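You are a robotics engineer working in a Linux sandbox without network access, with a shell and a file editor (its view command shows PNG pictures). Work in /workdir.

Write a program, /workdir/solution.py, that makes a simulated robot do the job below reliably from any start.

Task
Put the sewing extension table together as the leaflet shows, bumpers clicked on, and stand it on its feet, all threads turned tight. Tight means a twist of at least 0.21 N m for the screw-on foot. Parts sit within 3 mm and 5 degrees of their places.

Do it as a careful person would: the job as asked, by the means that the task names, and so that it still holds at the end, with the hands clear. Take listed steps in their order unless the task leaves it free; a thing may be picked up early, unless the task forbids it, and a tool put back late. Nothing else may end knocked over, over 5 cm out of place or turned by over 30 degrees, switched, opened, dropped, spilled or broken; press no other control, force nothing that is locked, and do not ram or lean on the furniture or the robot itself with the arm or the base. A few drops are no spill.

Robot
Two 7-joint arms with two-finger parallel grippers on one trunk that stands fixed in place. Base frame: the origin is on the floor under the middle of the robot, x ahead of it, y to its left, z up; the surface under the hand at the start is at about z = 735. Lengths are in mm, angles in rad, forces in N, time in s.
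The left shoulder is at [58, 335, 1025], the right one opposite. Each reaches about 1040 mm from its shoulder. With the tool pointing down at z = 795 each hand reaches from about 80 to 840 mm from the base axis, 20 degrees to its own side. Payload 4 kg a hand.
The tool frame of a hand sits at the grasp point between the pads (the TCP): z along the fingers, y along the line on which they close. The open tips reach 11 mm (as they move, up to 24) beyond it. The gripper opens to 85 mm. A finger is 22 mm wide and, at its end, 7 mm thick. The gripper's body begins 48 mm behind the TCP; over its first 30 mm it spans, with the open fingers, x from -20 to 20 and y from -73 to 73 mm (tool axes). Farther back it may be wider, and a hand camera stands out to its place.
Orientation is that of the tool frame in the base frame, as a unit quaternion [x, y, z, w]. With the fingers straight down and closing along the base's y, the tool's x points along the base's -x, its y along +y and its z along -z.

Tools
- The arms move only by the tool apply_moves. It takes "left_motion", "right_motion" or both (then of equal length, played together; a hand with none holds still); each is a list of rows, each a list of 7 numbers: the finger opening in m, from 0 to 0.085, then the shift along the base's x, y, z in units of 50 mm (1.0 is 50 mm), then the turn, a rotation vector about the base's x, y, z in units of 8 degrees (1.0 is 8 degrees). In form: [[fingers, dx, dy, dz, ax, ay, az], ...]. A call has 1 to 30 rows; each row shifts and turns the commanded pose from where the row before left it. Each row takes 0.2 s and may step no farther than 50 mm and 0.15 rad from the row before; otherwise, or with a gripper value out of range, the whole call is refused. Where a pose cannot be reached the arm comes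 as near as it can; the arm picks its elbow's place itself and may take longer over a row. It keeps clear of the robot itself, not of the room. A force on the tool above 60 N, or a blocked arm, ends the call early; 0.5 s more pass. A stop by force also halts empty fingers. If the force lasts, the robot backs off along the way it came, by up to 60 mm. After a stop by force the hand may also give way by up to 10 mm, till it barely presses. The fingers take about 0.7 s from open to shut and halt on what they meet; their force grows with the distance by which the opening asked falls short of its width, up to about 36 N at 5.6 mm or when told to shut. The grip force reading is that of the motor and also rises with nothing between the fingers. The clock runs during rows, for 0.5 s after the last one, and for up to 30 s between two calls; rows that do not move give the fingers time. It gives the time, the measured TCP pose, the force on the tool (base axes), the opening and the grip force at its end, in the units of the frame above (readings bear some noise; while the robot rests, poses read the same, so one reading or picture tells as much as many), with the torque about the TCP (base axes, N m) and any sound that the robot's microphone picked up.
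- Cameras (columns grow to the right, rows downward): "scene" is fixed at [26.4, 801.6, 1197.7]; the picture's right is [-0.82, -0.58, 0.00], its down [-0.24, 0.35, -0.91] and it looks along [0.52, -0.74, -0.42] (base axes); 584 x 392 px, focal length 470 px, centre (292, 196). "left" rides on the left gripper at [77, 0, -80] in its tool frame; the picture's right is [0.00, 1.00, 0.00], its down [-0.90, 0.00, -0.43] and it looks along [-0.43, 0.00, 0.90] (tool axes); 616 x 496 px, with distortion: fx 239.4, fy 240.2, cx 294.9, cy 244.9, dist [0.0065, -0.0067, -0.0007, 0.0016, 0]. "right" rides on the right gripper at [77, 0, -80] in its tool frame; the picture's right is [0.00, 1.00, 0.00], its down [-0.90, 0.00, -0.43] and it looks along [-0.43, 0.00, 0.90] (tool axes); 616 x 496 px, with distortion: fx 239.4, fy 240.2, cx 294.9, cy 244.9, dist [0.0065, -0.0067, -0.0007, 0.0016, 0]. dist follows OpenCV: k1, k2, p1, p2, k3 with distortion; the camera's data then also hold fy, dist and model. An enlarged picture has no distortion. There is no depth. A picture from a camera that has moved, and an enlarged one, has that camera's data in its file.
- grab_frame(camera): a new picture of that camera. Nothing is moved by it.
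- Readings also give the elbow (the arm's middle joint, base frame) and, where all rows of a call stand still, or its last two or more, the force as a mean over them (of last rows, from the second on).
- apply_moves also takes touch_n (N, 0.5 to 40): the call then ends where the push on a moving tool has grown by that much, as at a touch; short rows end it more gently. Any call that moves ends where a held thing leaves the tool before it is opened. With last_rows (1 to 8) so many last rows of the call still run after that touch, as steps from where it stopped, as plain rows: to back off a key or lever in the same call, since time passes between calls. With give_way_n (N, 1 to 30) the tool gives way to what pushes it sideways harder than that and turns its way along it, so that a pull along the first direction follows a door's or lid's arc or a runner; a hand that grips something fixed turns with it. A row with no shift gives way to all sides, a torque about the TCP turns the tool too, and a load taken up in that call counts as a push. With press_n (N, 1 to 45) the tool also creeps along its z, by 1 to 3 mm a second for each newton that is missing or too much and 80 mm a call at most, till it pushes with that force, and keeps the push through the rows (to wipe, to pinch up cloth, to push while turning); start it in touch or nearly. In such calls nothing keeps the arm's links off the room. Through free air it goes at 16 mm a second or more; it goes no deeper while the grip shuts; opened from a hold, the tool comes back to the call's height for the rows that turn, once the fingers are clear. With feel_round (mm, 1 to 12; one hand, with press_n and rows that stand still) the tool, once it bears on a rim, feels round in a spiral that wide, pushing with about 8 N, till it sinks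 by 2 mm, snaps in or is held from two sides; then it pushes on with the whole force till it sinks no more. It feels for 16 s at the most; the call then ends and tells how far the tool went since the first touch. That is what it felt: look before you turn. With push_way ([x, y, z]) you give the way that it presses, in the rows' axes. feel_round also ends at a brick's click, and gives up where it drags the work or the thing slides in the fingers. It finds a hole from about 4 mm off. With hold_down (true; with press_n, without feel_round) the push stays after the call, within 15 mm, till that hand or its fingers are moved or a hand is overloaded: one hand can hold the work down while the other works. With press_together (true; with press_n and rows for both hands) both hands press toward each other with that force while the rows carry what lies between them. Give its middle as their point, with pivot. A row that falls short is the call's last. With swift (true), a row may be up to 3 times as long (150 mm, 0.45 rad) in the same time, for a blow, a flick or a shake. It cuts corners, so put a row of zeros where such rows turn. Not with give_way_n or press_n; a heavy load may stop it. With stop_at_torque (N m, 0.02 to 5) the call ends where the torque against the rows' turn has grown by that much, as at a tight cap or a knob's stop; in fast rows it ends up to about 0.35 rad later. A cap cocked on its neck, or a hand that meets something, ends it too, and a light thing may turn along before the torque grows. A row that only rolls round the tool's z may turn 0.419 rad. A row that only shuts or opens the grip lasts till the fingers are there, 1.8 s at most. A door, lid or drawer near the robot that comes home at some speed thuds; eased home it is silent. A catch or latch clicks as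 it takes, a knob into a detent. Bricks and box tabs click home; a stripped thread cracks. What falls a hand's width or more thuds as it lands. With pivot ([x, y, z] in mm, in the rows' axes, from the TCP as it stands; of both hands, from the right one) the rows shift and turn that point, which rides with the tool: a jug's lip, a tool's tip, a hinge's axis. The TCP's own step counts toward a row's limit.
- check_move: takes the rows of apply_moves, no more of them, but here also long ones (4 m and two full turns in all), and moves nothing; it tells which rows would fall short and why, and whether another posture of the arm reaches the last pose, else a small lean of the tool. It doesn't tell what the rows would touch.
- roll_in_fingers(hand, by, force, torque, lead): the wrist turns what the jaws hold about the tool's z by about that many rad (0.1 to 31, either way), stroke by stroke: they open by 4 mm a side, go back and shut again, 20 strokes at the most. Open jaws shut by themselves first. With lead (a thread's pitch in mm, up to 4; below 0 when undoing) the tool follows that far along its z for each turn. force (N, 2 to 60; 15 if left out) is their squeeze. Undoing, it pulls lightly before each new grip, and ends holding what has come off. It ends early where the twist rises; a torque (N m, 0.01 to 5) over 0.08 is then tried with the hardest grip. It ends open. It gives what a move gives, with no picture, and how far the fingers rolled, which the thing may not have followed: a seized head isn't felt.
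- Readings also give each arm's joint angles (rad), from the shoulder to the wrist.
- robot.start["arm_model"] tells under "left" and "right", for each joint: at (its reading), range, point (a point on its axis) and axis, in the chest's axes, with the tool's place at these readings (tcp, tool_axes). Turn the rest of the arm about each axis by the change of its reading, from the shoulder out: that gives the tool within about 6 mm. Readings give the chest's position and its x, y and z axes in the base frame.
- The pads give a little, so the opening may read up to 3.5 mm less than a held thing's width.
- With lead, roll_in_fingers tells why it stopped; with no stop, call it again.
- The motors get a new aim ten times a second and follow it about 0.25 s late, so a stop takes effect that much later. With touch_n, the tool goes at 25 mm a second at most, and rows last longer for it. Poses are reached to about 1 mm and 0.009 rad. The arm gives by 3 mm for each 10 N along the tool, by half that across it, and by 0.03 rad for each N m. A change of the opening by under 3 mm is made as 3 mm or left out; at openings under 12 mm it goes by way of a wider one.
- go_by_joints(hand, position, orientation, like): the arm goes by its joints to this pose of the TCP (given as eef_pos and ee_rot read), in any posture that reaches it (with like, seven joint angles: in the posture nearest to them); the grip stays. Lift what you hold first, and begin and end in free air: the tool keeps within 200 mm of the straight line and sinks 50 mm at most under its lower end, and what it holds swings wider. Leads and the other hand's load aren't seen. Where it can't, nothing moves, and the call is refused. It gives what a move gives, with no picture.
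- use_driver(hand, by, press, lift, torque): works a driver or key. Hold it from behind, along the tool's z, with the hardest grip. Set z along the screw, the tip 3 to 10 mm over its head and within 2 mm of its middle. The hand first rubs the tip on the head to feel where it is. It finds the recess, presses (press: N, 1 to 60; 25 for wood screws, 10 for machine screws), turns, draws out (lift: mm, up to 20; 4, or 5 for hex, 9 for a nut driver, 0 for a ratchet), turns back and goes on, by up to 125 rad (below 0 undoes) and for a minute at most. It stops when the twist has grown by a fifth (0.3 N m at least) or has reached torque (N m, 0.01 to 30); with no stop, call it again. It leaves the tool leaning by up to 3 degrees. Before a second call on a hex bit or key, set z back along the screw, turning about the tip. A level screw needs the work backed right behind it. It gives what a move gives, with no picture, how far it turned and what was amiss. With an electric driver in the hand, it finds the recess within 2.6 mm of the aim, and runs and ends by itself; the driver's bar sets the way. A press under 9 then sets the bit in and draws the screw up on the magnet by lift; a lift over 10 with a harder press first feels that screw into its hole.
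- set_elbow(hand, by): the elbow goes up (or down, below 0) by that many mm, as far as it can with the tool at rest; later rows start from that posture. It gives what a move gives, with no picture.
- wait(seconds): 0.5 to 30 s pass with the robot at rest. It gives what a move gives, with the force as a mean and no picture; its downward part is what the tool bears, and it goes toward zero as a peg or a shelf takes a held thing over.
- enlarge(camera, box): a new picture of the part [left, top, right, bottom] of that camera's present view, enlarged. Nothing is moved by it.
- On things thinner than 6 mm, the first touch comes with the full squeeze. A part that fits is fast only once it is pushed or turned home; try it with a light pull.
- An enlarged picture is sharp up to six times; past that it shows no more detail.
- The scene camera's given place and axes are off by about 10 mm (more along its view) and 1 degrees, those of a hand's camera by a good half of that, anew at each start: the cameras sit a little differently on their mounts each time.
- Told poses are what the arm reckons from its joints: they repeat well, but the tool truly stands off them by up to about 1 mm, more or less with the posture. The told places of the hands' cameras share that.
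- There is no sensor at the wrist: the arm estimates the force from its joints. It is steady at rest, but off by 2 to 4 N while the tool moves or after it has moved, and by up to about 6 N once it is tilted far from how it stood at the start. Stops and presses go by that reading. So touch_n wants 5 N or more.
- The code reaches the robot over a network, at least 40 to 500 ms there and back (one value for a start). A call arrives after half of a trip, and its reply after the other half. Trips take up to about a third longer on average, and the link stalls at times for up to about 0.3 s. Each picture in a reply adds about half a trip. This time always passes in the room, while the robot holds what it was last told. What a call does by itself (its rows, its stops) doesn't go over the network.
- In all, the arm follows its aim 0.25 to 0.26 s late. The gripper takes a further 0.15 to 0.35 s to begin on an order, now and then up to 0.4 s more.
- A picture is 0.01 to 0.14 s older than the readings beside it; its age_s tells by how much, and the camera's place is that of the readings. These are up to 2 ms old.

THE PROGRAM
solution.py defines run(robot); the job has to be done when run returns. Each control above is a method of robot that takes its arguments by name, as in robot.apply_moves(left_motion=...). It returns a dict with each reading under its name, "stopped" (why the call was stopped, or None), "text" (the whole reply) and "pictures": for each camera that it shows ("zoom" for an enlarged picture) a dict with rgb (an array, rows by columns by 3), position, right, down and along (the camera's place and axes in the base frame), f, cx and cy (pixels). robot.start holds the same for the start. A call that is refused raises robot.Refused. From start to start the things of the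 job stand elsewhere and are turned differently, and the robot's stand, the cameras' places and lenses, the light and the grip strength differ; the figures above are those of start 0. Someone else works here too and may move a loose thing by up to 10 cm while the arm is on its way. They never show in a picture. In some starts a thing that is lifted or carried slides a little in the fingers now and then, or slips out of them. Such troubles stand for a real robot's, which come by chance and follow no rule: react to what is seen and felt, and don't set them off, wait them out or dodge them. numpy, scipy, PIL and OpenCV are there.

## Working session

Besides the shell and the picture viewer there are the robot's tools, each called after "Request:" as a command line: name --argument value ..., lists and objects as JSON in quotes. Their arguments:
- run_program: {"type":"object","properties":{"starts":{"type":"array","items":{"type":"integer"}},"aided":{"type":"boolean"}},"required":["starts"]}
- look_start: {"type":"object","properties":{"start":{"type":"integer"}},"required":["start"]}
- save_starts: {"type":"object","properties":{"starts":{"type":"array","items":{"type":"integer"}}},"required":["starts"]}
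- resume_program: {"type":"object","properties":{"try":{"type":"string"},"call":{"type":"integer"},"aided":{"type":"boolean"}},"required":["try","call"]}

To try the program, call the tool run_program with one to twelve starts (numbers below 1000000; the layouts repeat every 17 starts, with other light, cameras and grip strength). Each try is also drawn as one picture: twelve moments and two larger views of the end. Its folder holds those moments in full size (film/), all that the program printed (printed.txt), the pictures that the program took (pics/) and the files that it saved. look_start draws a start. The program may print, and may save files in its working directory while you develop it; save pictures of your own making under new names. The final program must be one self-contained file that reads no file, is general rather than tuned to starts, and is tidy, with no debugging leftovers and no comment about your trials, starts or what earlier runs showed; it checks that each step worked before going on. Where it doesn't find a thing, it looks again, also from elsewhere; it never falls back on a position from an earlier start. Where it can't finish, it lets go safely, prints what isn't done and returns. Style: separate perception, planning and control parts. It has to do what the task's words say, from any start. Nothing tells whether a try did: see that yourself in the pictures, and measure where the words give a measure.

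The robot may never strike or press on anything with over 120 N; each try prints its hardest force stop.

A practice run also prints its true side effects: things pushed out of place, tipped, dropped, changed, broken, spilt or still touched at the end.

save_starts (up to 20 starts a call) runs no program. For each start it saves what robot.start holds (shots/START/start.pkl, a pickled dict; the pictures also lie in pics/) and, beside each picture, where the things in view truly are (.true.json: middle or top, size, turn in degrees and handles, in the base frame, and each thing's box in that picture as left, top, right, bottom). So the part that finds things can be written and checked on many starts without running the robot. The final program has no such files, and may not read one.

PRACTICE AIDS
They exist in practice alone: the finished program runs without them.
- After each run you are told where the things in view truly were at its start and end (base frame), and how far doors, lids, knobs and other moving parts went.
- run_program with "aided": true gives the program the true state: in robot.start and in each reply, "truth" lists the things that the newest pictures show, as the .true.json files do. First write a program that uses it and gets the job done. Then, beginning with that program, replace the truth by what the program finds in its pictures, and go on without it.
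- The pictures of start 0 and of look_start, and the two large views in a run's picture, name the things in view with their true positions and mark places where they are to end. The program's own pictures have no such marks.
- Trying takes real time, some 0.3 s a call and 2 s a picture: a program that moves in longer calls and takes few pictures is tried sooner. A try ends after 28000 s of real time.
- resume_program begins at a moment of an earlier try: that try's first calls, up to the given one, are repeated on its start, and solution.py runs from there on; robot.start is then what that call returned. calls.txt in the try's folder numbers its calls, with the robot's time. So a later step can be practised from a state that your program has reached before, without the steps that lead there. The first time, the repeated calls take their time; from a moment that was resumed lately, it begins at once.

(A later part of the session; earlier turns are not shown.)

```bash
cd /workdir; cat dev/src/44_handling.py dev/src/48_turning.py dev/src/50_job.py; cat dev/hooks.py dev/build.py
```

```text
# ======================================================================================
# Control: handling parts
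# ======================================================================================

HOVER = 5.0         # between a part and the tip of its stud or pin, while it is lined up
LINED_UP = 0.6      # how far it may then be off to the side
MOST_SLIDE = {BUMPER: 1.5, BRACE: 3.0, LEG: 1.5, FOOT: 1.8}
PROBES = np.vstack([np.zeros(3), 0.7 * circle(4), 1.5 * circle(7)])
IN_HAND = (3, 0.3, 3, 0.003, 0.1, 0.003)


def go_above(scene, arm, tool):
    above = carry_pose(scene, tool, arm.skin())
    now = arm.pose
    if length(above.p - now.p) > 40 or length(turn_of(above.R @ now.R.T)) > 0.3:
        travel(scene, arm, above)
    elif arm.move(above):
        raise Setback(f"the {arm.side} hand was stopped on its way")


def descend(arm, tool, gentle=6.0):
    """Goes down to a pose, feeling its way, the last of it slowly. Gives how far above it the tool ends."""
    now = arm.pose
    turning = tool.shifted(Z * min(gentle, max(now.p[2] - tool.p[2], 0)))
    arm.play(arm.rows(now, turning, pace=20) + arm.rows(turning, tool, pace=1.6), touch_n=TOUCH)
    return arm.pose.p[2] - tool.p[2]


def look_at_load(arm):
    """The held part's pose in the tool frame, as the hand's camera shows it."""
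    part = arm.load.grip.part
    view = arm.look() if arm.load.part.kind is BRACE else arm.look(arm.pose.put(part.p), 34)
    fit = locate_load(arm.load.part.kind, part, view, IN_HAND)
    note("in hand", fit)
    return fit.pose


def holds(arm):
    return abs(arm.opening - arm.load.grip.width + 1) < 4


def let_go(scene, arm, opening):
    arm.set_fingers(opening)
    if arm.load:
        scene.held.remove(arm.load.part.kind)
    arm.load = None


def take(scene, transfer):
    arm, part, grip = transfer.arm, transfer.part, transfer.grip
    arm.set_fingers(grip.opening)
    go_above(scene, arm, grip.tool)
    if descend(arm, grip.tool, gentle=3) > 1.5:
        raise Setback(f"the fingers met something on their way to the {part.kind.name}")
    missed_by = arm.look().tool.take(grip.tool.p)
    grip.part = grip.part.shifted(missed_by * (1, 0, 1))
    arm.set_fingers(0)
    arm.load = transfer
    scene.loose.remove(part)
    scene.held.append(part.kind)
    note("taken", missed_by, arm.opening)
    if not holds(arm):
        let_go(scene, arm, grip.opening)
        raise Setback(f"the fingers missed the {part.kind.name}")
    transfer.first_sight = look_at_load(arm)
    rise(scene, arm)


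def check_load(arm):
    """Makes sure that the part is still in the fingers. One that has slid is no longer fitted directly."""
    transfer = arm.load
    kind = transfer.part.kind
    if not holds(arm):
        raise Setback(f"the {kind.name} slipped out of the fingers")
    if transfer.direct:
        slide = apparent_shift(kind, arm.camera, transfer.first_sight, look_at_load(arm))
        note("slide", slide)
        if slide > MOST_SLIDE[kind]:
            transfer.direct = False
            raise Setback(f"the {kind.name} slid in the fingers")


def set_down(scene, arm):
    transfer = arm.load
    kind, tool = transfer.part.kind, plan_setting_down(scene, transfer)
    if tool is None:
        raise Setback(f"no room to set the {kind.name} down")
    transfer.direct = False
    go_above(scene, arm, tool)
    check_load(arm)
    if descend(arm, tool.shifted(-4 * Z), gentle=12) > 20:
        raise Setback(f"the {kind.name} met something on its way down")
    pose = tool @ transfer.grip.part
    let_go(scene, arm, transfer.grip.opening)
    if kind.reversible and abs(pose.z[2]) > 0.9:
        pose = Pose(pose.p, axes(Z, pose.x))
    scene.loose.append(Part(kind, pose))
    rise(scene, arm)


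def line_up(scene, arm, facing):
    """Brings the held part just above the tip of its stud or pin. Gives the tool's pose at the seat."""
    seat, grip = arm.load.seat, arm.load.grip
    lift = (seat.approach + HOVER) * Z
    if descend(arm, seated_tool(scene, seat, scene.top.R @ facing, grip.part).shifted(lift), gentle=0) > 2:
        raise Setback(f"the {seat.kind.name} met something above its seat")
    points = grip.part.put(seat.kind.skin)
    for _ in range(4):
        tool = glance_at_top(scene, arm)
        seated = seated_tool(scene, seat, scene.top.R @ facing, grip.part)
        miss = length(level(seated.put(points) - tool.put(points))).max()
        note("line up", miss, seated.p + lift - tool.p)
        if miss < LINED_UP:
            break
        arm.play(arm.rows(tool, seated.at_height(tool.p[2])))
    return seated


def lower(arm, height, pace, touch):
    """Goes straight down to a height, or till it touches."""
    arm.play(arm.rows(arm.pose, arm.pose.at_height(height), pace), touch_n=touch)
    return arm.pose.p[2]


def find_mouth(arm, seat, seated):
    """Feels round the aim till the held part sinks on to its stud or pin. Gives whether it did."""
    mouth = seated.shifted(seat.approach * Z)
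    sinks = min(3.5, seat.approach - seat.kind.drive - 3)
    for count, probe in enumerate(PROBES):
        if count:
            arm.move(arm.pose.at_height(mouth.p[2] + 3))
            arm.move(mouth.shifted(probe + 3 * Z))
        depth = mouth.p[2] - lower(arm, mouth.p[2] - 6, 1.5, TOUCH)
        note("probe", probe, depth, arm.pose.p - mouth.p)
        if depth > sinks:
            return True
    return False


def slip_on(arm, seat, seated):
    """Lowers the held part on to its seat, as far as it goes without being driven. Gives whether it got there."""
    if not find_mouth(arm, seat, seated):
        return False
    if seat.kind is FOOT:
        return True
    for touch in (TOUCH, 2 * TOUCH):
        if arm.pose.p[2] > seated.p[2] + 6:
            lower(arm, seated.p[2] + 3, 20, touch)
        if arm.pose.p[2] < seated.p[2] + 6 and lower(arm, seated.p[2] - 2, 1.3, touch) < seated.p[2] + seat.kind.drive + 2:
            return True
    return False


def mount(scene, arm):
    """Puts the held part on its seat, and makes sure that it sits there."""
    transfer = arm.load
    seat, tool = transfer.seat, plan_mounting(scene, transfer)
    if tool is None:
        transfer.direct = False
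        raise Setback(f"the {arm.side} hand cannot put the {seat.kind.name} on its seat")
    facing = (tool @ transfer.grip.part).x @ scene.top.R
    go_above(scene, arm, tool)
    sight_top(scene, arm)
    seated = line_up(scene, arm, facing)
    check_load(arm)
    arm.link.sounds.clear()
    if not (slip_on(arm, seat, seated) and holds(arm)):
        raise Setback(f"the {seat.kind.name} did not go on")
    note("slip on", arm.pose.p - seated.p, arm.reading("ft_force"))
    if seat.kind is FOOT:
        start_thread(scene, arm, seat)
    let_go(scene, arm, transfer.grip.opening)
    seat.filled = True
    if seat.kind is BUMPER:
        click_on(scene, arm, seat)
    rise(scene, arm)
    if not check_seat(scene, arm, seat):
        seat.filled = seat.home = False
        raise Setback(f"the {seat.kind.name} does not show on its seat")


def has_clicked(arm):
    return any("snap" in sound or "click" in sound for sound in arm.link.sounds)


def click_on(scene, arm, seat):
    """Presses the bumper under the hand with the shut fingers, harder each time, till it clicks."""
    tool = arm.pose.at_height(scene.top.p[2] + BUMPER.height + tip_reach(0))
    if not has_clicked(arm):
        arm.move(tool.shifted((BUMPER.drive + 6) * Z))
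        arm.set_fingers(0)
        descend(arm, tool.shifted(-3 * Z), gentle=12)
    for force in (25, 35, 45):
        if not has_clicked(arm):
            arm.play([arm.row()] * 10, press_n=force)
            note("press", force, arm.pose.p - tool.p, arm.reading("ft_force"))
    if not has_clicked(arm):
        arm.shift(-20 * Z, pace=2)
        note("shove", arm.pose.p - tool.p, arm.reading("ft_force"))
    seat.home = has_clicked(arm)
# ======================================================================================
# Control: turning the table over
# ======================================================================================

def follow(arm, tools):
    """Takes the tool through a row of poses. Gives the reason if it was stopped."""
    return arm.play([row for start, end in zip(tools, tools[1:]) for row in arm.rows(start, end)])


def take_hold(scene, haul):
    arm, tool = haul.arm, haul.tools()[0]
    park(scene, arm.other)
    rise(scene, arm)
    arm.set_fingers(haul.opening)
    go_above(scene, arm, backed_off(tool))
    arm.move(backed_off(tool))
    arm.move(backed_off(tool, 4), pace=20, touch_n=1.5 * TOUCH)
    if length(arm.pose.p - backed_off(tool, 4).p) < 3:
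        arm.move(tool, pace=1.6, touch_n=1.5 * TOUCH)
    note("at hold", tool.take(arm.pose.p), arm.reading("ft_force"))
    if length(arm.pose.p - tool.p) < 3:
        arm.set_fingers(0)
        if abs(arm.opening - haul.width + 1) < 4:
            return
    leave_hold(scene, haul)
    raise Setback("the fingers did not get hold of the table")


def leave_hold(scene, haul):
    arm = haul.arm
    arm.set_fingers(haul.opening)
    arm.move(backed_off(arm.pose), pace=15)
    rise(scene, arm)


def turn_over(scene, arms):
    """Does the next haul toward standing the table on its feet, and looks where that has left it."""
    haul = plan_haul(scene, arms)
    if haul is None:
        raise Setback("no way was found to turn the table over")
    arm, tools = haul.arm, haul.tools()
    note("haul", arm.side, haul.tool, haul.path[0], haul.path[-1])
    take_hold(scene, haul)
    stopped = follow(arm, tools)
    note("hauled", tools[-1].take(arm.pose.p), turn_of(arm.pose.R @ tools[-1].R.T) / DEG, arm.opening, arm.reading("ft_force"), arm.reading("torque"), arm.joints)
    scene.top = haul.path[-1]
    if stopped and abs(arm.opening - haul.width + 1) < 4:
        reached = int(np.argmin([length(tool.p - arm.pose.p) for tool in tools]))
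        follow(arm, [arm.pose] + tools[reached::-1])
        scene.top = haul.path[0]
    elif stopped:
        scene.top = max(haul.path[0], haul.path[-1], key=lambda top: top.p[2] * (not is_on_its_feet(top)))
    leave_hold(scene, haul)
    if stopped:
        raise Setback(f"the {arm.side} hand was stopped while it moved the table: {stopped}")
    look_round(scene, arms)
# ======================================================================================
# The job
# ======================================================================================

MOST_SETBACKS, MOST_STEPS = 25, 90


def fetch(scene, arms, kind):
    """Takes up the next part of a kind."""
    transfer = plan_next(scene, arms, kind)
    if transfer is None:
        raise Setback(f"no {kind.name} was found that a hand can take")
    arm = transfer.arm
    park(scene, arm.other)
    rise(scene, arm)
    arm.set_fingers(transfer.grip.opening)
    inspect(scene, transfer)
    seats = [transfer.seat] + [seat for seat in scene.open_seats(kind) if seat is not transfer.seat]
    transfer = plan_for(scene, arms, transfer.part, seats)
    if transfer is not None and transfer.arm is arm:
        take(scene, transfer)


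def next_step(scene, arms):
    """Does the next thing that the leaflet asks for. Gives whether there was one."""
    for arm in arms:
        if arm.load:
            park(scene, arm.other)
            (mount if arm.load.direct and arm.load.failures < 2 else set_down)(scene, arm)
            return True
    for kind in KINDS:
        if scene.open_seats(kind):
            fetch(scene, arms, kind)
            return True
    for seat in scene.seats:
        if seat.kind is FOOT and not seat.home:
            screw_home(scene, arms, seat)
            return True
    if not is_on_its_feet(scene.top):
        turn_over(scene, arms)
        return True
    return False


def back_off(scene, arms):
    """Frees the hands of everything but a part that they carry, and lifts them clear."""
    arms[0].link.call("wait", seconds=1.5)
    for arm in arms:
        if arm.load and holds(arm):
            arm.load.failures += 1
        else:
            let_go(scene, arm, max(arm.opening + 8, 40))
        rise(scene, arm)


def finish(scene, arms):
    setbacks, stale = 0, False
    for _ in range(MOST_STEPS):
        try:
            if stale and all(arm.load is None or arm.load.failures % 3 == 0 for arm in arms):
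                look_round(scene, arms)
                stale = False
            checkpoint(scene, arms)
            if not next_step(scene, arms):
                return
        except Setback as setback:
            print(f"Trying again: {setback}.")
            setbacks, stale = setbacks + 1, True
            if setbacks > MOST_SETBACKS:
                raise GaveUp(f"too many setbacks, the last being that {setback}") from None
            back_off(scene, arms)
    raise GaveUp("it took too many steps")


def run(robot):
    scene, arms = Scene(), make_arms(robot)
    try:
        find_workplace(scene, arms)
        finish(scene, arms)
    except (GaveUp, Setback) as reason:
        print(f"Not done: {reason}.")
# ---- development hooks (never in the final file)
import pickle, time as _time, os as _os, sys as _sys, json as _json, traceback as _tb
np.set_printoptions(precision=2, suppress=True, linewidth=220)
_D = dict(link=None, calls=0, views=[], ck=0, t0=_time.time())
def _fmt(x):
    if isinstance(x, Fit): return f'<{x.pose.p} tilt {turn_of(axes(x.pose.z*np.sign(x.pose.z[2]),X))[:2]/DEG} m{x.match:.2f} c{x.contrast:.1f} n{x.count} d{x.doubt:.2f}>'
    if isinstance(x, Pose): return f'P{x.p} z{x.z} yaw {np.arctan2(x.x[1],x.x[0])/DEG:.2f}'
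    if isinstance(x, (float, np.floating)): return f'{x:.2f}'
    return str(x)
def note(*a):
    t = _D['link'].readings.get('t', 0) if _D['link'] else 0
    with open('log.txt', 'a') as f: f.write(f"{_time.time()-_D['t0']:5.0f} {t:6.1f} c{_D['calls']} v{len(_D['views'])} " + ' '.join(map(_fmt, a)) + '\n')
_print = print
def print(*a): note('PRINT', *a); _print(f"c{_D['calls']}", *a)
_call = Link.call
def _hcall(self, name, **k):
    _D['link'] = self
    _D['calls'] += 1
    r = _call(self, name, **k)
    if r.get('stopped'): note('  stopped', name, r['stopped'][:110])
    tx = r.get('text', '')
    for line in tx.split('\n'):
        if 'heard' in line or 'short' in line: note('  text', line[:200])
    return r
Link.call = _hcall
_look = Arm.look
def _hlook(self, *a):
    v = _look(self, *a); c = self.camera
    _os.makedirs('views', exist_ok=True)
    pickle.dump(dict(rgb=cv2.imencode('.jpg', v.rgb, [cv2.IMWRITE_JPEG_QUALITY, 97, cv2.IMWRITE_JPEG_SAMPLING_FACTOR, cv2.IMWRITE_JPEG_SAMPLING_FACTOR_444])[1], lens=vars(v.lens), told=(v.told.p, v.told.R), opening=v.opening, side=self.side,
                     other=(v.other_hand[0].p, v.other_hand[0].R, v.other_hand[1]), cam=((c.mount.p, c.mount.R), (c.error.p, c.error.R), c.white), by=_sys._getframe(1).f_code.co_name,
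                     load=self.load and (self.load.part.kind.name, self.load.grip.part.p, self.load.grip.part.R)), open(f"views/{len(_D['views'])}.pkl", 'wb'))
    _D['views'].append(0)
    return v
Arm.look = _hlook
class _P(pickle.Pickler):
    def persistent_id(s, o):
        if isinstance(o, Kind): return 'K' + o.name
        if isinstance(o, Link): return 'L'
        if isinstance(o, type) and globals().get(o.__name__) is o: return 'C' + o.__name__
class _U(pickle.Unpickler):
    def persistent_load(s, i):
        if i == 'L': return _D['link']
        return globals()[i[1:]] if i[0] == 'C' else {k.name: k for k in KINDS}[i[1:]]
def checkpoint(scene, arms):
    _os.makedirs('ck', exist_ok=True)
    _P(open(f"ck/{_D['calls']}.pkl", 'wb')).dump((scene, arms, {k: v for k, v in _D["link"].readings.items() if k != "pictures"}))
    note('CHECKPOINT', ''.join('x' if s.home else 'o' if s.filled else '.' for s in scene.seats))
def _wrap(name, show):
    f = globals()[name]
    def g(*a, **k):
        r = f(*a, **k); note(name, *show(r, *a)); return r
    globals()[name] = g
def _tr(t): return ['None'] if t is None else [t.arm.side, t.part.kind.name, t.part.pose, 'direct' if t.direct else 'shift', t.seat.pose.p, 'tool', t.grip.tool, f'slack {t.grip.slack}']
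_wrap('plan_next', lambda r, *a: _tr(r))
_wrap('examine', lambda r, s, p, v: [r, 'moved', None if r is None else r.p - p.pose.p])
_wrap('closed_end', lambda r, *a: [r])
_wrap('calibrate', lambda r, c, *a: [r, c.error.p, turn_of(c.error.R) / DEG])
_wrap('list_loose_parts', lambda r, s, v: [f'{p.kind.name}{p.pose.p.round()}' for p in s.loose])
_wrap('find_leaflet', lambda r, *a: [r and r.pose, r and r.half])
MOST_SETBACKS = 8
_run = run
def run(robot):
    try:
        if 'arm_model' in robot.start and not robot.start.get('t'): return _run(robot)
        cfg = _json.load(open('/workdir/dev/resume.json'))
        _D['link'] = Link(robot); _D['calls'] = cfg['call']
        scene, arms, _ = _U(open(f"/workdir/runs/{cfg['try']}/ck/{cfg.get('ck', cfg['call'])}.pkl", 'rb')).load()
        if cfg.get('do'): globals().update(scene=scene, arms=arms, robot=robot); exec(open(cfg['do']).read(), globals()); return
        try: finish(scene, arms)
        except (GaveUp, Setback) as e: print('Not done:', e)
    except Exception:
        note(_tb.format_exc()); raise
    finally: note('END')
"""build.py [devmodule...]  -> solution.py (with the named dev modules appended)"""
import sys,glob,os
def source(extra=()):
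    files=sorted(glob.glob('/workdir/dev/src/*.py'))+[f'/workdir/dev/{e}.py' for e in extra]
    return '\n\n\n'.join(open(f).read().strip('\n') for f in files)+'\n'
def load(extra=()):
    import types
    src=source(extra); open('/tmp/sol_dev.py','w').write(src)
    m=types.ModuleType('solution'); m.__file__='/tmp/sol_dev.py'; sys.modules['solution']=m
    exec(compile(src,'/tmp/sol_dev.py','exec'),m.__dict__); return m
if __name__=='__main__':
    src=source(sys.argv[1:]); compile(src,'solution.py','exec'); open('/workdir/solution.py','w').write(src); print(len(src.split('\n')),'lines')
```

```bash
cd /workdir; cat dev/src/30_routes.py dev/src/32_grips.py dev/src/34_transfers.py dev/src/35_lookouts.py
```

```text
# ======================================================================================
# Planning: room and routes
# ======================================================================================

LOOKOUT_HEIGHT = BENCH_HEIGHT + 265
TRUNK = Box.spanning((-150, 120), (-280, 280), (0, 1100))


def downward(point, facing):
    """A tool pose with the fingers straight down and the camera toward `facing`."""
    return Pose(point, axes(-Z, facing))


def park_pose(scene, arm):
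    """Where a hand waits: drawn in, and swung aside as far as the wall on the right allows."""
    if arm.side == "left":
        bearing, facing = 40 * DEG, -Y
    else:
        spare = 0.0 if scene.board is None else gap(placed([WALL], scene.board), arm.chain.shoulder[None] + 290 * X, 999)
        bearing, facing = -np.clip((spare - 160) / 290, 0, 0.6), Y
    return downward(level(arm.chain.shoulder) + 290 * heading(bearing) + (LOOKOUT_HEIGHT + 20) * Z, facing)


def carry_pose(scene, pose, skin):
    """The pose straight above a given one in which hand and load clear all that stands about."""
    if scene.board is None:
        return pose
    lowest = pose.put(skin)[:, 2].min()
    return pose.shifted(Z * max(0.0, scene.clear_height() - lowest))


def arm_gap(arm, joints, other_joints):
    """The room between the two arms, hands and cameras included."""
    def balls(chain, posture):
        hand = chain.forward(posture)[0].put([(0, 0, -20), (0, 30, -75), (0, -30, -75), (0, 0, -140),
                                              (55, 0, -108), (35, 0, -180)])
        return np.vstack([chain.bones(posture), hand])
    mine, theirs = balls(arm.chain, joints), balls(arm.other.chain, other_joints)
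    return length(mine[:, None] - theirs).min() - 2 * ARM_RADIUS


class Router:
    """Finds ways through free air for one arm, with what it holds."""

    def __init__(self, scene, arm):
        self.scene, self.arm = scene, arm
        self.skin = arm.skin()
        self.walls = [TRUNK]
        if scene.board is None:
            self.walls.append(Box.spanning((150, 1500), (-1500, 1500), (0, BENCH_HEIGHT + 190)))
        else:
            self.walls += scene.keep_off() + scene.surfaces() + scene.things()

    def room(self, joints):
        tool = self.arm.chain.forward(joints)[0]
        return min(gap(self.walls, tool.put(self.skin)), arm_gap(self.arm, joints, self.arm.other.joints))

    def is_clear(self, start, end, need):
        count = int(abs(end - start) @ (40, 40, 10, 30, 15, 15, 8)) + 3
        return all(self.room(joints) > need for joints in np.linspace(start, end, count)[1:-1])

    def stages(self, start, end, stray=100.0):
        """Splits a swing into stages in which the tool keeps near a straight line."""
        path = np.array([self.arm.chain.forward(joints)[0].p for joints in np.linspace(start, end, 7)])
        sag = path[[0, -1], 2].min() - path[:, 2].min()
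        if max(length(path - np.linspace(path[0], path[-1], 7)).max(), 4 * sag) < stray:
            return [end]
        middle = (start + end) / 2
        return self.stages(start, middle, stray) + self.stages(middle, end, stray)

    def route(self, start, end, need=None, depth=2):
        """Postures that lead from start to end with room to spare; None if none is found."""
        chain = self.arm.chain
        if need is None:
            need = min(12.0, self.room(start) - 2, self.room(end) - 2)
        if self.is_clear(start, end, need):
            return self.stages(start, end)
        if depth == 0:
            return None
        middle = (start + end) / 2
        tool = chain.forward(middle)[0]
        inward = unit(level(chain.shoulder + 380 * X - tool.p))
        for rise, pull in ((30, 0), (30, 60), (90, 0), (90, 120), (160, 160)):
            via = chain.reach(tool.shifted(rise * Z + pull * inward), middle)
            if via is not None and self.room(via) > need:
                first = self.route(start, via, need, depth - 1)
                second = first and self.route(via, end, need, depth - 1)
                if second:
                    return first + second
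        return None
# ======================================================================================
# Planning: grips
# ======================================================================================

FLOOR_ROOM = 1.5        # left between the finger tips and what lies under them
SLACKS = (8.0, 4.0)     # left between each open finger and the part
MOST_LEAN = 61 * DEG
GRIP_DEPTH = {BUMPER: 5.0, BRACE: 2.4, LEG: 4.0, FOOT: 6.9}     # of the finger tips below the middle


@dataclass
class Grip:
    tool: Pose          # where the tool takes the part
    part: Pose          # the part in the tool frame
    width: float        # between the pads
    slack: float
    up: np.ndarray      # the direction in the part's frame that points up when it is let go
    turns_left: int = 0
    cost: float = 0.0

    @property
    def opening(self):
        return self.width + 2 * self.slack


def is_ready(part):
    """Whether a part stands as it will be fitted."""
    return angle_between(part.pose.z, Z) < 4 * DEG


def facings(kind, frame):
    """The ways in which an upright part's x may point within a frame without changing its look."""
    return [frame.x, -frame.x] if kind is BRACE else circle(24)


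def upright_grips(part):
    """Sets of grips from which a part can be fitted, best first. Those in a set differ only in their facing."""
    kind = part.kind
    # A brace is held a little off its middle, so that the hand's camera sees the hole at its front.
    for slack, offset in itertools.product(SLACKS, (30, 50, 0, -30) if kind is BRACE else (0,)):
        tool = downward((offset, 0, tip_reach(kind.width) - GRIP_DEPTH[kind]), X)
        yield [Grip(Pose(part.pose.p, axes(Z, facing)) @ tool, tool.inverse(), kind.width, slack, Z)
               for facing in facings(kind, part.pose)]


def grip_frames(part):
    """Ways to come at a part: a pose of the part that looks like its own, the tool's axes in it, and a cost."""
    pose = part.pose
    if part.kind is BRACE:
        for sign, offset, roll, lean in itertools.product((-1, 1), range(-90, 91, 30), (0, 8, -8, 15, -15), (0, 15, -15)):
            frame = downward(offset * X, sign * X).turned(roll * DEG * X).turned(lean * DEG * Y)
            yield pose, frame, abs(offset) / 15 + abs(roll) / 6 + abs(lean) / 10
        return
    if abs(pose.z[2]) > np.cos(6 * DEG):
        ways = [(Pose(pose.p, axes(pose.z, facing)), Y) for facing in circle(16)]
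    else:
        ways = [(Pose(pose.p, axes(pose.z, Z)), across) for across in (Y, -Y, Z, -Z)[:4 if abs(pose.z[2]) < 0.2 else 2]]
    for (pose, across), lean in itertools.product(ways, np.array([0, 15, -15, 30, -30, 38, -38, 45, -45, 52, -52]) * DEG):
        down = np.cross(across, np.cross(across, Z @ pose.R))
        yield pose, Pose(R=axes(down, np.cross(across, down))).turned(lean * across), 4 * abs(lean) + 5 * lean ** 4


def resting_ups(kind, across):
    """The directions in a part's frame that may point up when it is set down from a grip.

    Each comes with the number of quarter turns that the part then still needs.
    """
    if kind is BRACE:
        return [(np.cross(X, across) * np.sign(across[1]), 0)]
    lying = [(X, 1), (-X, 1)]
    return lying if abs(across[2]) > 0.5 else [(Z, 0), (-Z, 0 if kind.reversible else 2)] + lying


def extent(kind, way):
    """How far a part reaches from its middle along a direction of its frame."""
    return (kind.skin @ way).max()


def contact_points(kind, frame):
    """For each pad, the points of a part on which it can bear, in a frame with the tool's axes."""
    body = kind.solids[0]
    if kind is BRACE:
        return frame.take(np.array([[(frame.p[0], y, z) for z in spread(-3.5, 3.5, 0.5)] for y in (-11, 11)]))
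    if abs(frame.y[2]) > 0.5:
        return frame.take(np.vstack([share * body.half[0] * circle(16) for share in (0.6, 0.85)]))[None]
    return frame.take(body.pose.put(np.clip(spread(-1, 1, 0.05) * body.half[2], -9, 9)[:, None] * Z))[None]


def deepest_grip(kind, frame, floors, width, slack):
    """Slides the tool from a frame at the part to where its pads cover most while its tips clear the floors.

    All is in the part's frame. Gives the tool's pose and the share of a full hold.
    """
    alongs = [0.0] if kind is BRACE else spread(-12, 12, 1.5)
    along, depth = (grid.reshape(-1, 1, 1) for grid in np.meshgrid(alongs, spread(-8, 12, 0.5)))
    tips = along * X + depth * Z
    corners = np.array([(x, sign * y, 0) for x in (-PAD_HALF_WIDTH, 0, PAD_HALF_WIDTH) for sign in (-1, 1)
                        for y in (width / 2, width / 2 + 7, width / 2 + slack + 7)])
    clear = np.min([floor.distance(frame.put(tips + corners)).min(axis=1) for floor in floors], axis=0) >= FLOOR_ROOM
    contacts = contact_points(kind, frame)
    inside = np.minimum(PAD_HALF_WIDTH - abs(contacts[..., 0] - along), depth - contacts[..., 2])
    hold = np.clip(inside / 2, 0, 1).mean(axis=2).min(axis=1) * clear
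    best = np.argmax(hold - 0.004 * abs(along).ravel())
    return Pose(frame.put(tips[best, 0] - tip_reach(width) * Z), frame.R), hold[best]


def free_grips(scene, part):
    """The grips by which a part can be shifted or turned, best first."""
    kind, grips = part.kind, []
    for pose, frame, cost in grip_frames(part):
        width, floors = 2 * extent(kind, frame.y), placed(scene.surfaces(), pose.inverse())
        for (up, turns_left), slack in itertools.product(resting_ups(kind, frame.y), SLACKS):
            last_lean = angle_between(-frame.z, up)
            if last_lean > MOST_LEAN:
                continue
            last_floor = Box.spanning((-300, 300), (-300, 300), (-50, 0)).moved(resting_frame(kind, up, frame.y))
            tool, hold = deepest_grip(kind, frame, floors + [last_floor], width, slack)
            if hold > 0.25:
                grips.append(Grip(pose @ tool, tool.inverse(), width, slack, up, turns_left,
                                  cost + 12 * (1 - hold) - 0.5 * slack + 5 * last_lean ** 4))
    return sorted(grips, key=lambda grip: (grip.turns_left, grip.cost))


def resting_frame(kind, up, across):
    """The floor's frame in that of a part which rests with a direction up."""
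    return Pose(-up * extent(kind, -up), axes(up, across))
# ======================================================================================
# Planning: which hand takes which part where
# ======================================================================================

EASY_RADIUS = 470.0     # the distance from its shoulder at which a hand works best


@dataclass
class Transfer:
    """The carrying of one part by one hand."""

    arm: "Arm"
    part: Part
    grip: Grip
    seat: Seat
    direct: bool        # whether the part goes straight on to its seat, or is set down first
    receiver: "Arm"     # the arm that is to fit it
    first_sight: Pose = None
    failures: int = 0


class Berths:
    """Rates the poses in which an arm could work, coming down on them from above."""

    def __init__(self, scene, arm, but=None, other_joints=None):
        self.scene, self.arm = scene, arm
        self.things, self.surfaces = scene.things(but) + scene.keep_off() + [TRUNK], scene.surfaces()
        self.other_joints = arm.other.chain.reach(park_pose(scene, arm.other)) if other_joints is None else other_joints

    def posture(self, tool):
        """The joint angles above a pose, if the arm can go down to it without nearing the other one."""
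        chain = self.arm.chain
        low = chain.reach(tool)
        high = None if low is None else chain.reach(carry_pose(self.scene, tool, hand_skin(30)))
        if high is None or abs(high - low).max() > 0.7:
            return None
        return high if min(arm_gap(self.arm, joints, self.other_joints) for joints in (low, high)) > 15 else None

    def cost(self, tool, opening):
        """How awkward a pose is for a hand with this opening; infinite if it is out of the question."""
        joints = self.posture(tool)
        if joints is None:
            return np.inf
        points = tool.put(hand_skin(opening))
        room = min(gap(self.things, points + rise * Z) for rise in (0, 15, 35, 70))
        if room < 2.5 or gap(self.surfaces, points) < 0.5:
            return np.inf
        return 40 / room + 0.5 * abs(joints - self.arm.joints)[4:].sum() + (strain(self.arm, tool.p) / 150) ** 2

    def best(self, tools, opening, extra=lambda tool: 0.0):
        """The least awkward of some poses; None if none will do."""
        costs = [self.cost(tool, opening) for tool in tools]
        costs = [cost + extra(tool) if cost < np.inf else cost for cost, tool in zip(costs, tools)]
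        return tools[int(np.argmin(costs))] if min(costs, default=np.inf) < np.inf else None


def strain(arm, point):
    """How far a point lies from where an arm works best."""
    return abs(length(level(point - arm.chain.shoulder)) - EASY_RADIUS)


def awkwardness(scene, arm, part, seat):
    return strain(arm, part.pose.p) ** 4 + strain(arm, scene.top.put(seat.pose.p)) ** 4


def seated_tool(scene, seat, facing, part_in_tool):
    """The tool's pose when a held part is in its seat with its x toward `facing`."""
    return Pose(scene.top.put(seat.pose.p), axes(Z, facing)) @ part_in_tool.inverse()


def plan_mounting(scene, transfer):
    """The tool's pose in which a part is best put on its seat; None if there is none."""
    seat, grip, berths = transfer.seat, transfer.grip, Berths(scene, transfer.arm, but=transfer.part)
    tools = [seated_tool(scene, seat, facing, grip.part) for facing in facings(seat.kind, scene.top)]
    if seat.kind is FOOT:
        tools = [tool for tool in tools if berths.posture(tool) is not None]
        rolls = {tool: free_roll(berths, tool, grip.opening) for tool in tools}
        return berths.best([tool for tool in tools if rolls[tool] > 2], grip.opening, lambda tool: -10 * rolls[tool])
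    return berths.best(tools, grip.opening, lambda tool: -tool.x @ unit(level(scene.top.p - tool.p)))


def free_spots(scene, transfer):
    """Points on level floors with room round them, best for both arms of a transfer first."""
    grid = scene.board.put([(x, y, 0) for x in spread(-125, 125, 25) for y in spread(-350, 350, 25)])
    things = scene.things(but=transfer.part) + scene.keep_off()
    room = np.min([solid.distance(grid + 10 * Z) for solid in things], axis=0)
    costs = [max(strain(transfer.receiver, point) - 90, 0) + max(strain(transfer.arm, point) - 160, 0)
             + 0.03 * length(point - transfer.part.pose.p) + max(60 - length(point - transfer.part.pose.p), 0)
             - min(space, 120) for point, space in zip(grid, room)]
    for point in grid[np.argsort(costs)]:
        floors = [scene.floor_at(point + shift) for shift in (22 if transfer.part.kind is BRACE else 36) * circle(8)]
        if np.ptp(floors) < 0.5:
            yield level(point) + floors[0] * Z


def plan_setting_down(scene, transfer):
    """The tool's pose in which a part is best set down; None if there is none."""
    kind, grip = transfer.part.kind, transfer.grip
    berths, receiving = (Berths(scene, arm, but=transfer.part) for arm in (transfer.arm, transfer.receiver))
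    resting = resting_frame(kind, grip.up, grip.part.R[1]).inverse()
    for spot in itertools.islice(free_spots(scene, transfer), 60):
        tools = []
        for facing in circle(12) @ scene.board.R.T:
            pose = Pose(spot, axes(Z, facing)) @ resting
            points = pose.put(kind.skin)
            if (gap(berths.things, points) > 6 and gap(berths.surfaces, points) > -0.3
                    and any(receiving.posture(downward(spot + 30 * Z, way)) is not None for way in (facing, -facing))):
                tools.append(pose @ grip.part.inverse())
        best = berths.best(tools, grip.opening)
        if best is not None:
            return best
    return None


def plan_fitting(scene, arm, part, seat):
    """A transfer that takes a part straight to a seat; None if the arm cannot do that."""
    berths = Berths(scene, arm, but=part)
    for grips in upright_grips(part):
        costs = [berths.cost(grip.tool, grip.opening) for grip in grips]
        transfer = Transfer(arm, part, grips[int(np.argmin(costs))], seat, True, arm)
        if min(costs) < np.inf and plan_mounting(scene, transfer) is not None:
            return transfer
    return None


def receiver_for(scene, arms, part, seat):
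    """The arm that is best able to put a part on a seat; None if neither is."""
    for arm in sorted(arms, key=lambda arm: strain(arm, scene.top.put(seat.pose.p))):
        if any(plan_mounting(scene, Transfer(arm, part, grips[0], seat, True, arm)) for grips in upright_grips(part)):
            return arm
    return None


def plan_shifting(scene, arms, part, seat):
    """A transfer that turns a part toward upright, or takes it to a better place; None if there is none."""
    receiver = receiver_for(scene, (arms[0], arms[0].other), part, seat)
    if receiver is None:
        return None
    berths = [Berths(scene, arm, but=part) for arm in arms]
    for _, grips in itertools.groupby(free_grips(scene, part), key=lambda grip: grip.turns_left):
        options = [(grip.cost + each.cost(grip.tool, grip.opening), Transfer(each.arm, part, grip, seat, False, receiver))
                   for grip in grips for each in berths]
        for cost, transfer in sorted(options, key=lambda option: option[0])[:6]:
            if cost < np.inf and plan_setting_down(scene, transfer) is not None:
                return transfer
    return None


def plan_for(scene, arms, part, seats):
    """The best transfer of one part by one of the arms, the first of the seats being preferred."""
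    if is_ready(part):
        for seat in seats:
            for arm in sorted(arms, key=lambda arm: awkwardness(scene, arm, part, seat)):
                transfer = plan_fitting(scene, arm, part, seat)
                if transfer:
                    return transfer
    return plan_shifting(scene, arms, part, seats[0])


def plan_next(scene, arms, kind):
    """The next transfer toward filling the seats of a kind; None if there is none."""
    parts, seats = [part for part in scene.loose if part.kind is kind], scene.open_seats(kind)
    costs = np.array([[min(awkwardness(scene, arm, part, seat) for arm in arms) for seat in seats]
                      for part in parts]).reshape(len(parts), len(seats))
    pairs = [(parts[i], seats[j]) for i, j in zip(*optimize.linear_sum_assignment(costs))]
    for part, seat in sorted(pairs, key=lambda pair: -pair[0].pose.p[1]):
        transfer = plan_for(scene, arms, part, [seat] + [other for other in seats if other is not seat])
        if transfer:
            return transfer
    return None
# ======================================================================================
# Planning: where to look from
# ======================================================================================

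def survey_poses(arm, middle):
    """Poses from which a hand's camera covers its own half of the work area."""
    side = np.sign(arm.chain.shoulder[1])
    places = [(-75, 405, 12), (75, 405, 12), (75, 205, 0), (-75, 205, 0), (-75, 5, 0), (75, 5, 0)]
    return [downward(middle + (x, side * y, 0), -side * Y).turned(side * lean * DEG * X) for x, y, lean in places]


def calibration_poses(scene, arm):
    """Poses that show the top from many sides, in the order of the wrist's roll."""
    router, options = Router(scene, arm), []
    for facing, lean in itertools.product(circle(12), (0 * X, X, -X, Y, -Y)):
        frame = axes(-Z, facing) @ turn(20 * DEG * lean)
        pose = Pose(scene.top.p - frame @ (265 * unit(Z - 0.12 * X) + arm.camera.mount.p), frame)
        joints = arm.chain.reach(pose)
        if joints is not None and router.room(joints) > 20:
            options.append((pose, joints))
    chosen = options[len(options) // 2:][:1]
    while len(chosen) < min(8, len(options)):
        chosen.append(max(options, key=lambda new: min(
            length(new[0].x - old.x) + 2.5 * length(new[0].z - old.z) for old, _ in chosen)))
    return [pose for pose, _ in sorted(chosen, key=lambda option: option[1][6])]


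def plan_lookouts(scene, transfer):
    """Three poses in a row that show a loose part from close by; None if there are none."""
    arm, part = transfer.arm, transfer.part
    berths, options = Berths(scene, arm), []
    above = level(part.pose.p) + (scene.clear_height() + tip_reach(30)) * Z
    inward = unit(level(arm.chain.shoulder - above)) * np.sign(length(level(arm.chain.shoulder - above)) - EASY_RADIUS)
    grip_facing = unit(np.cross(Z, transfer.grip.tool.y))
    for angle, pull in itertools.product(np.arange(12) * 30 * DEG, (0, 30, 60, 90)):
        middle = downward(above + pull * inward, turn(angle * Z) @ grip_facing)
        seen = middle.take(part.pose.p)
        if -10 < seen[0] < 100:
            options.append((min(angle, 2 * np.pi - angle) + pull / 40, middle))
    for _, middle in sorted(options, key=lambda option: option[0]):
        poses = [middle.shifted(shift * middle.y) for shift in (60, -60, 0)]
        postures = [berths.posture(pose) for pose in poses]
        if (all(berths.cost(pose, transfer.grip.opening) < np.inf for pose in poses)
                and np.ptp(postures, axis=0).max() < 1):
            return poses
    return None
```

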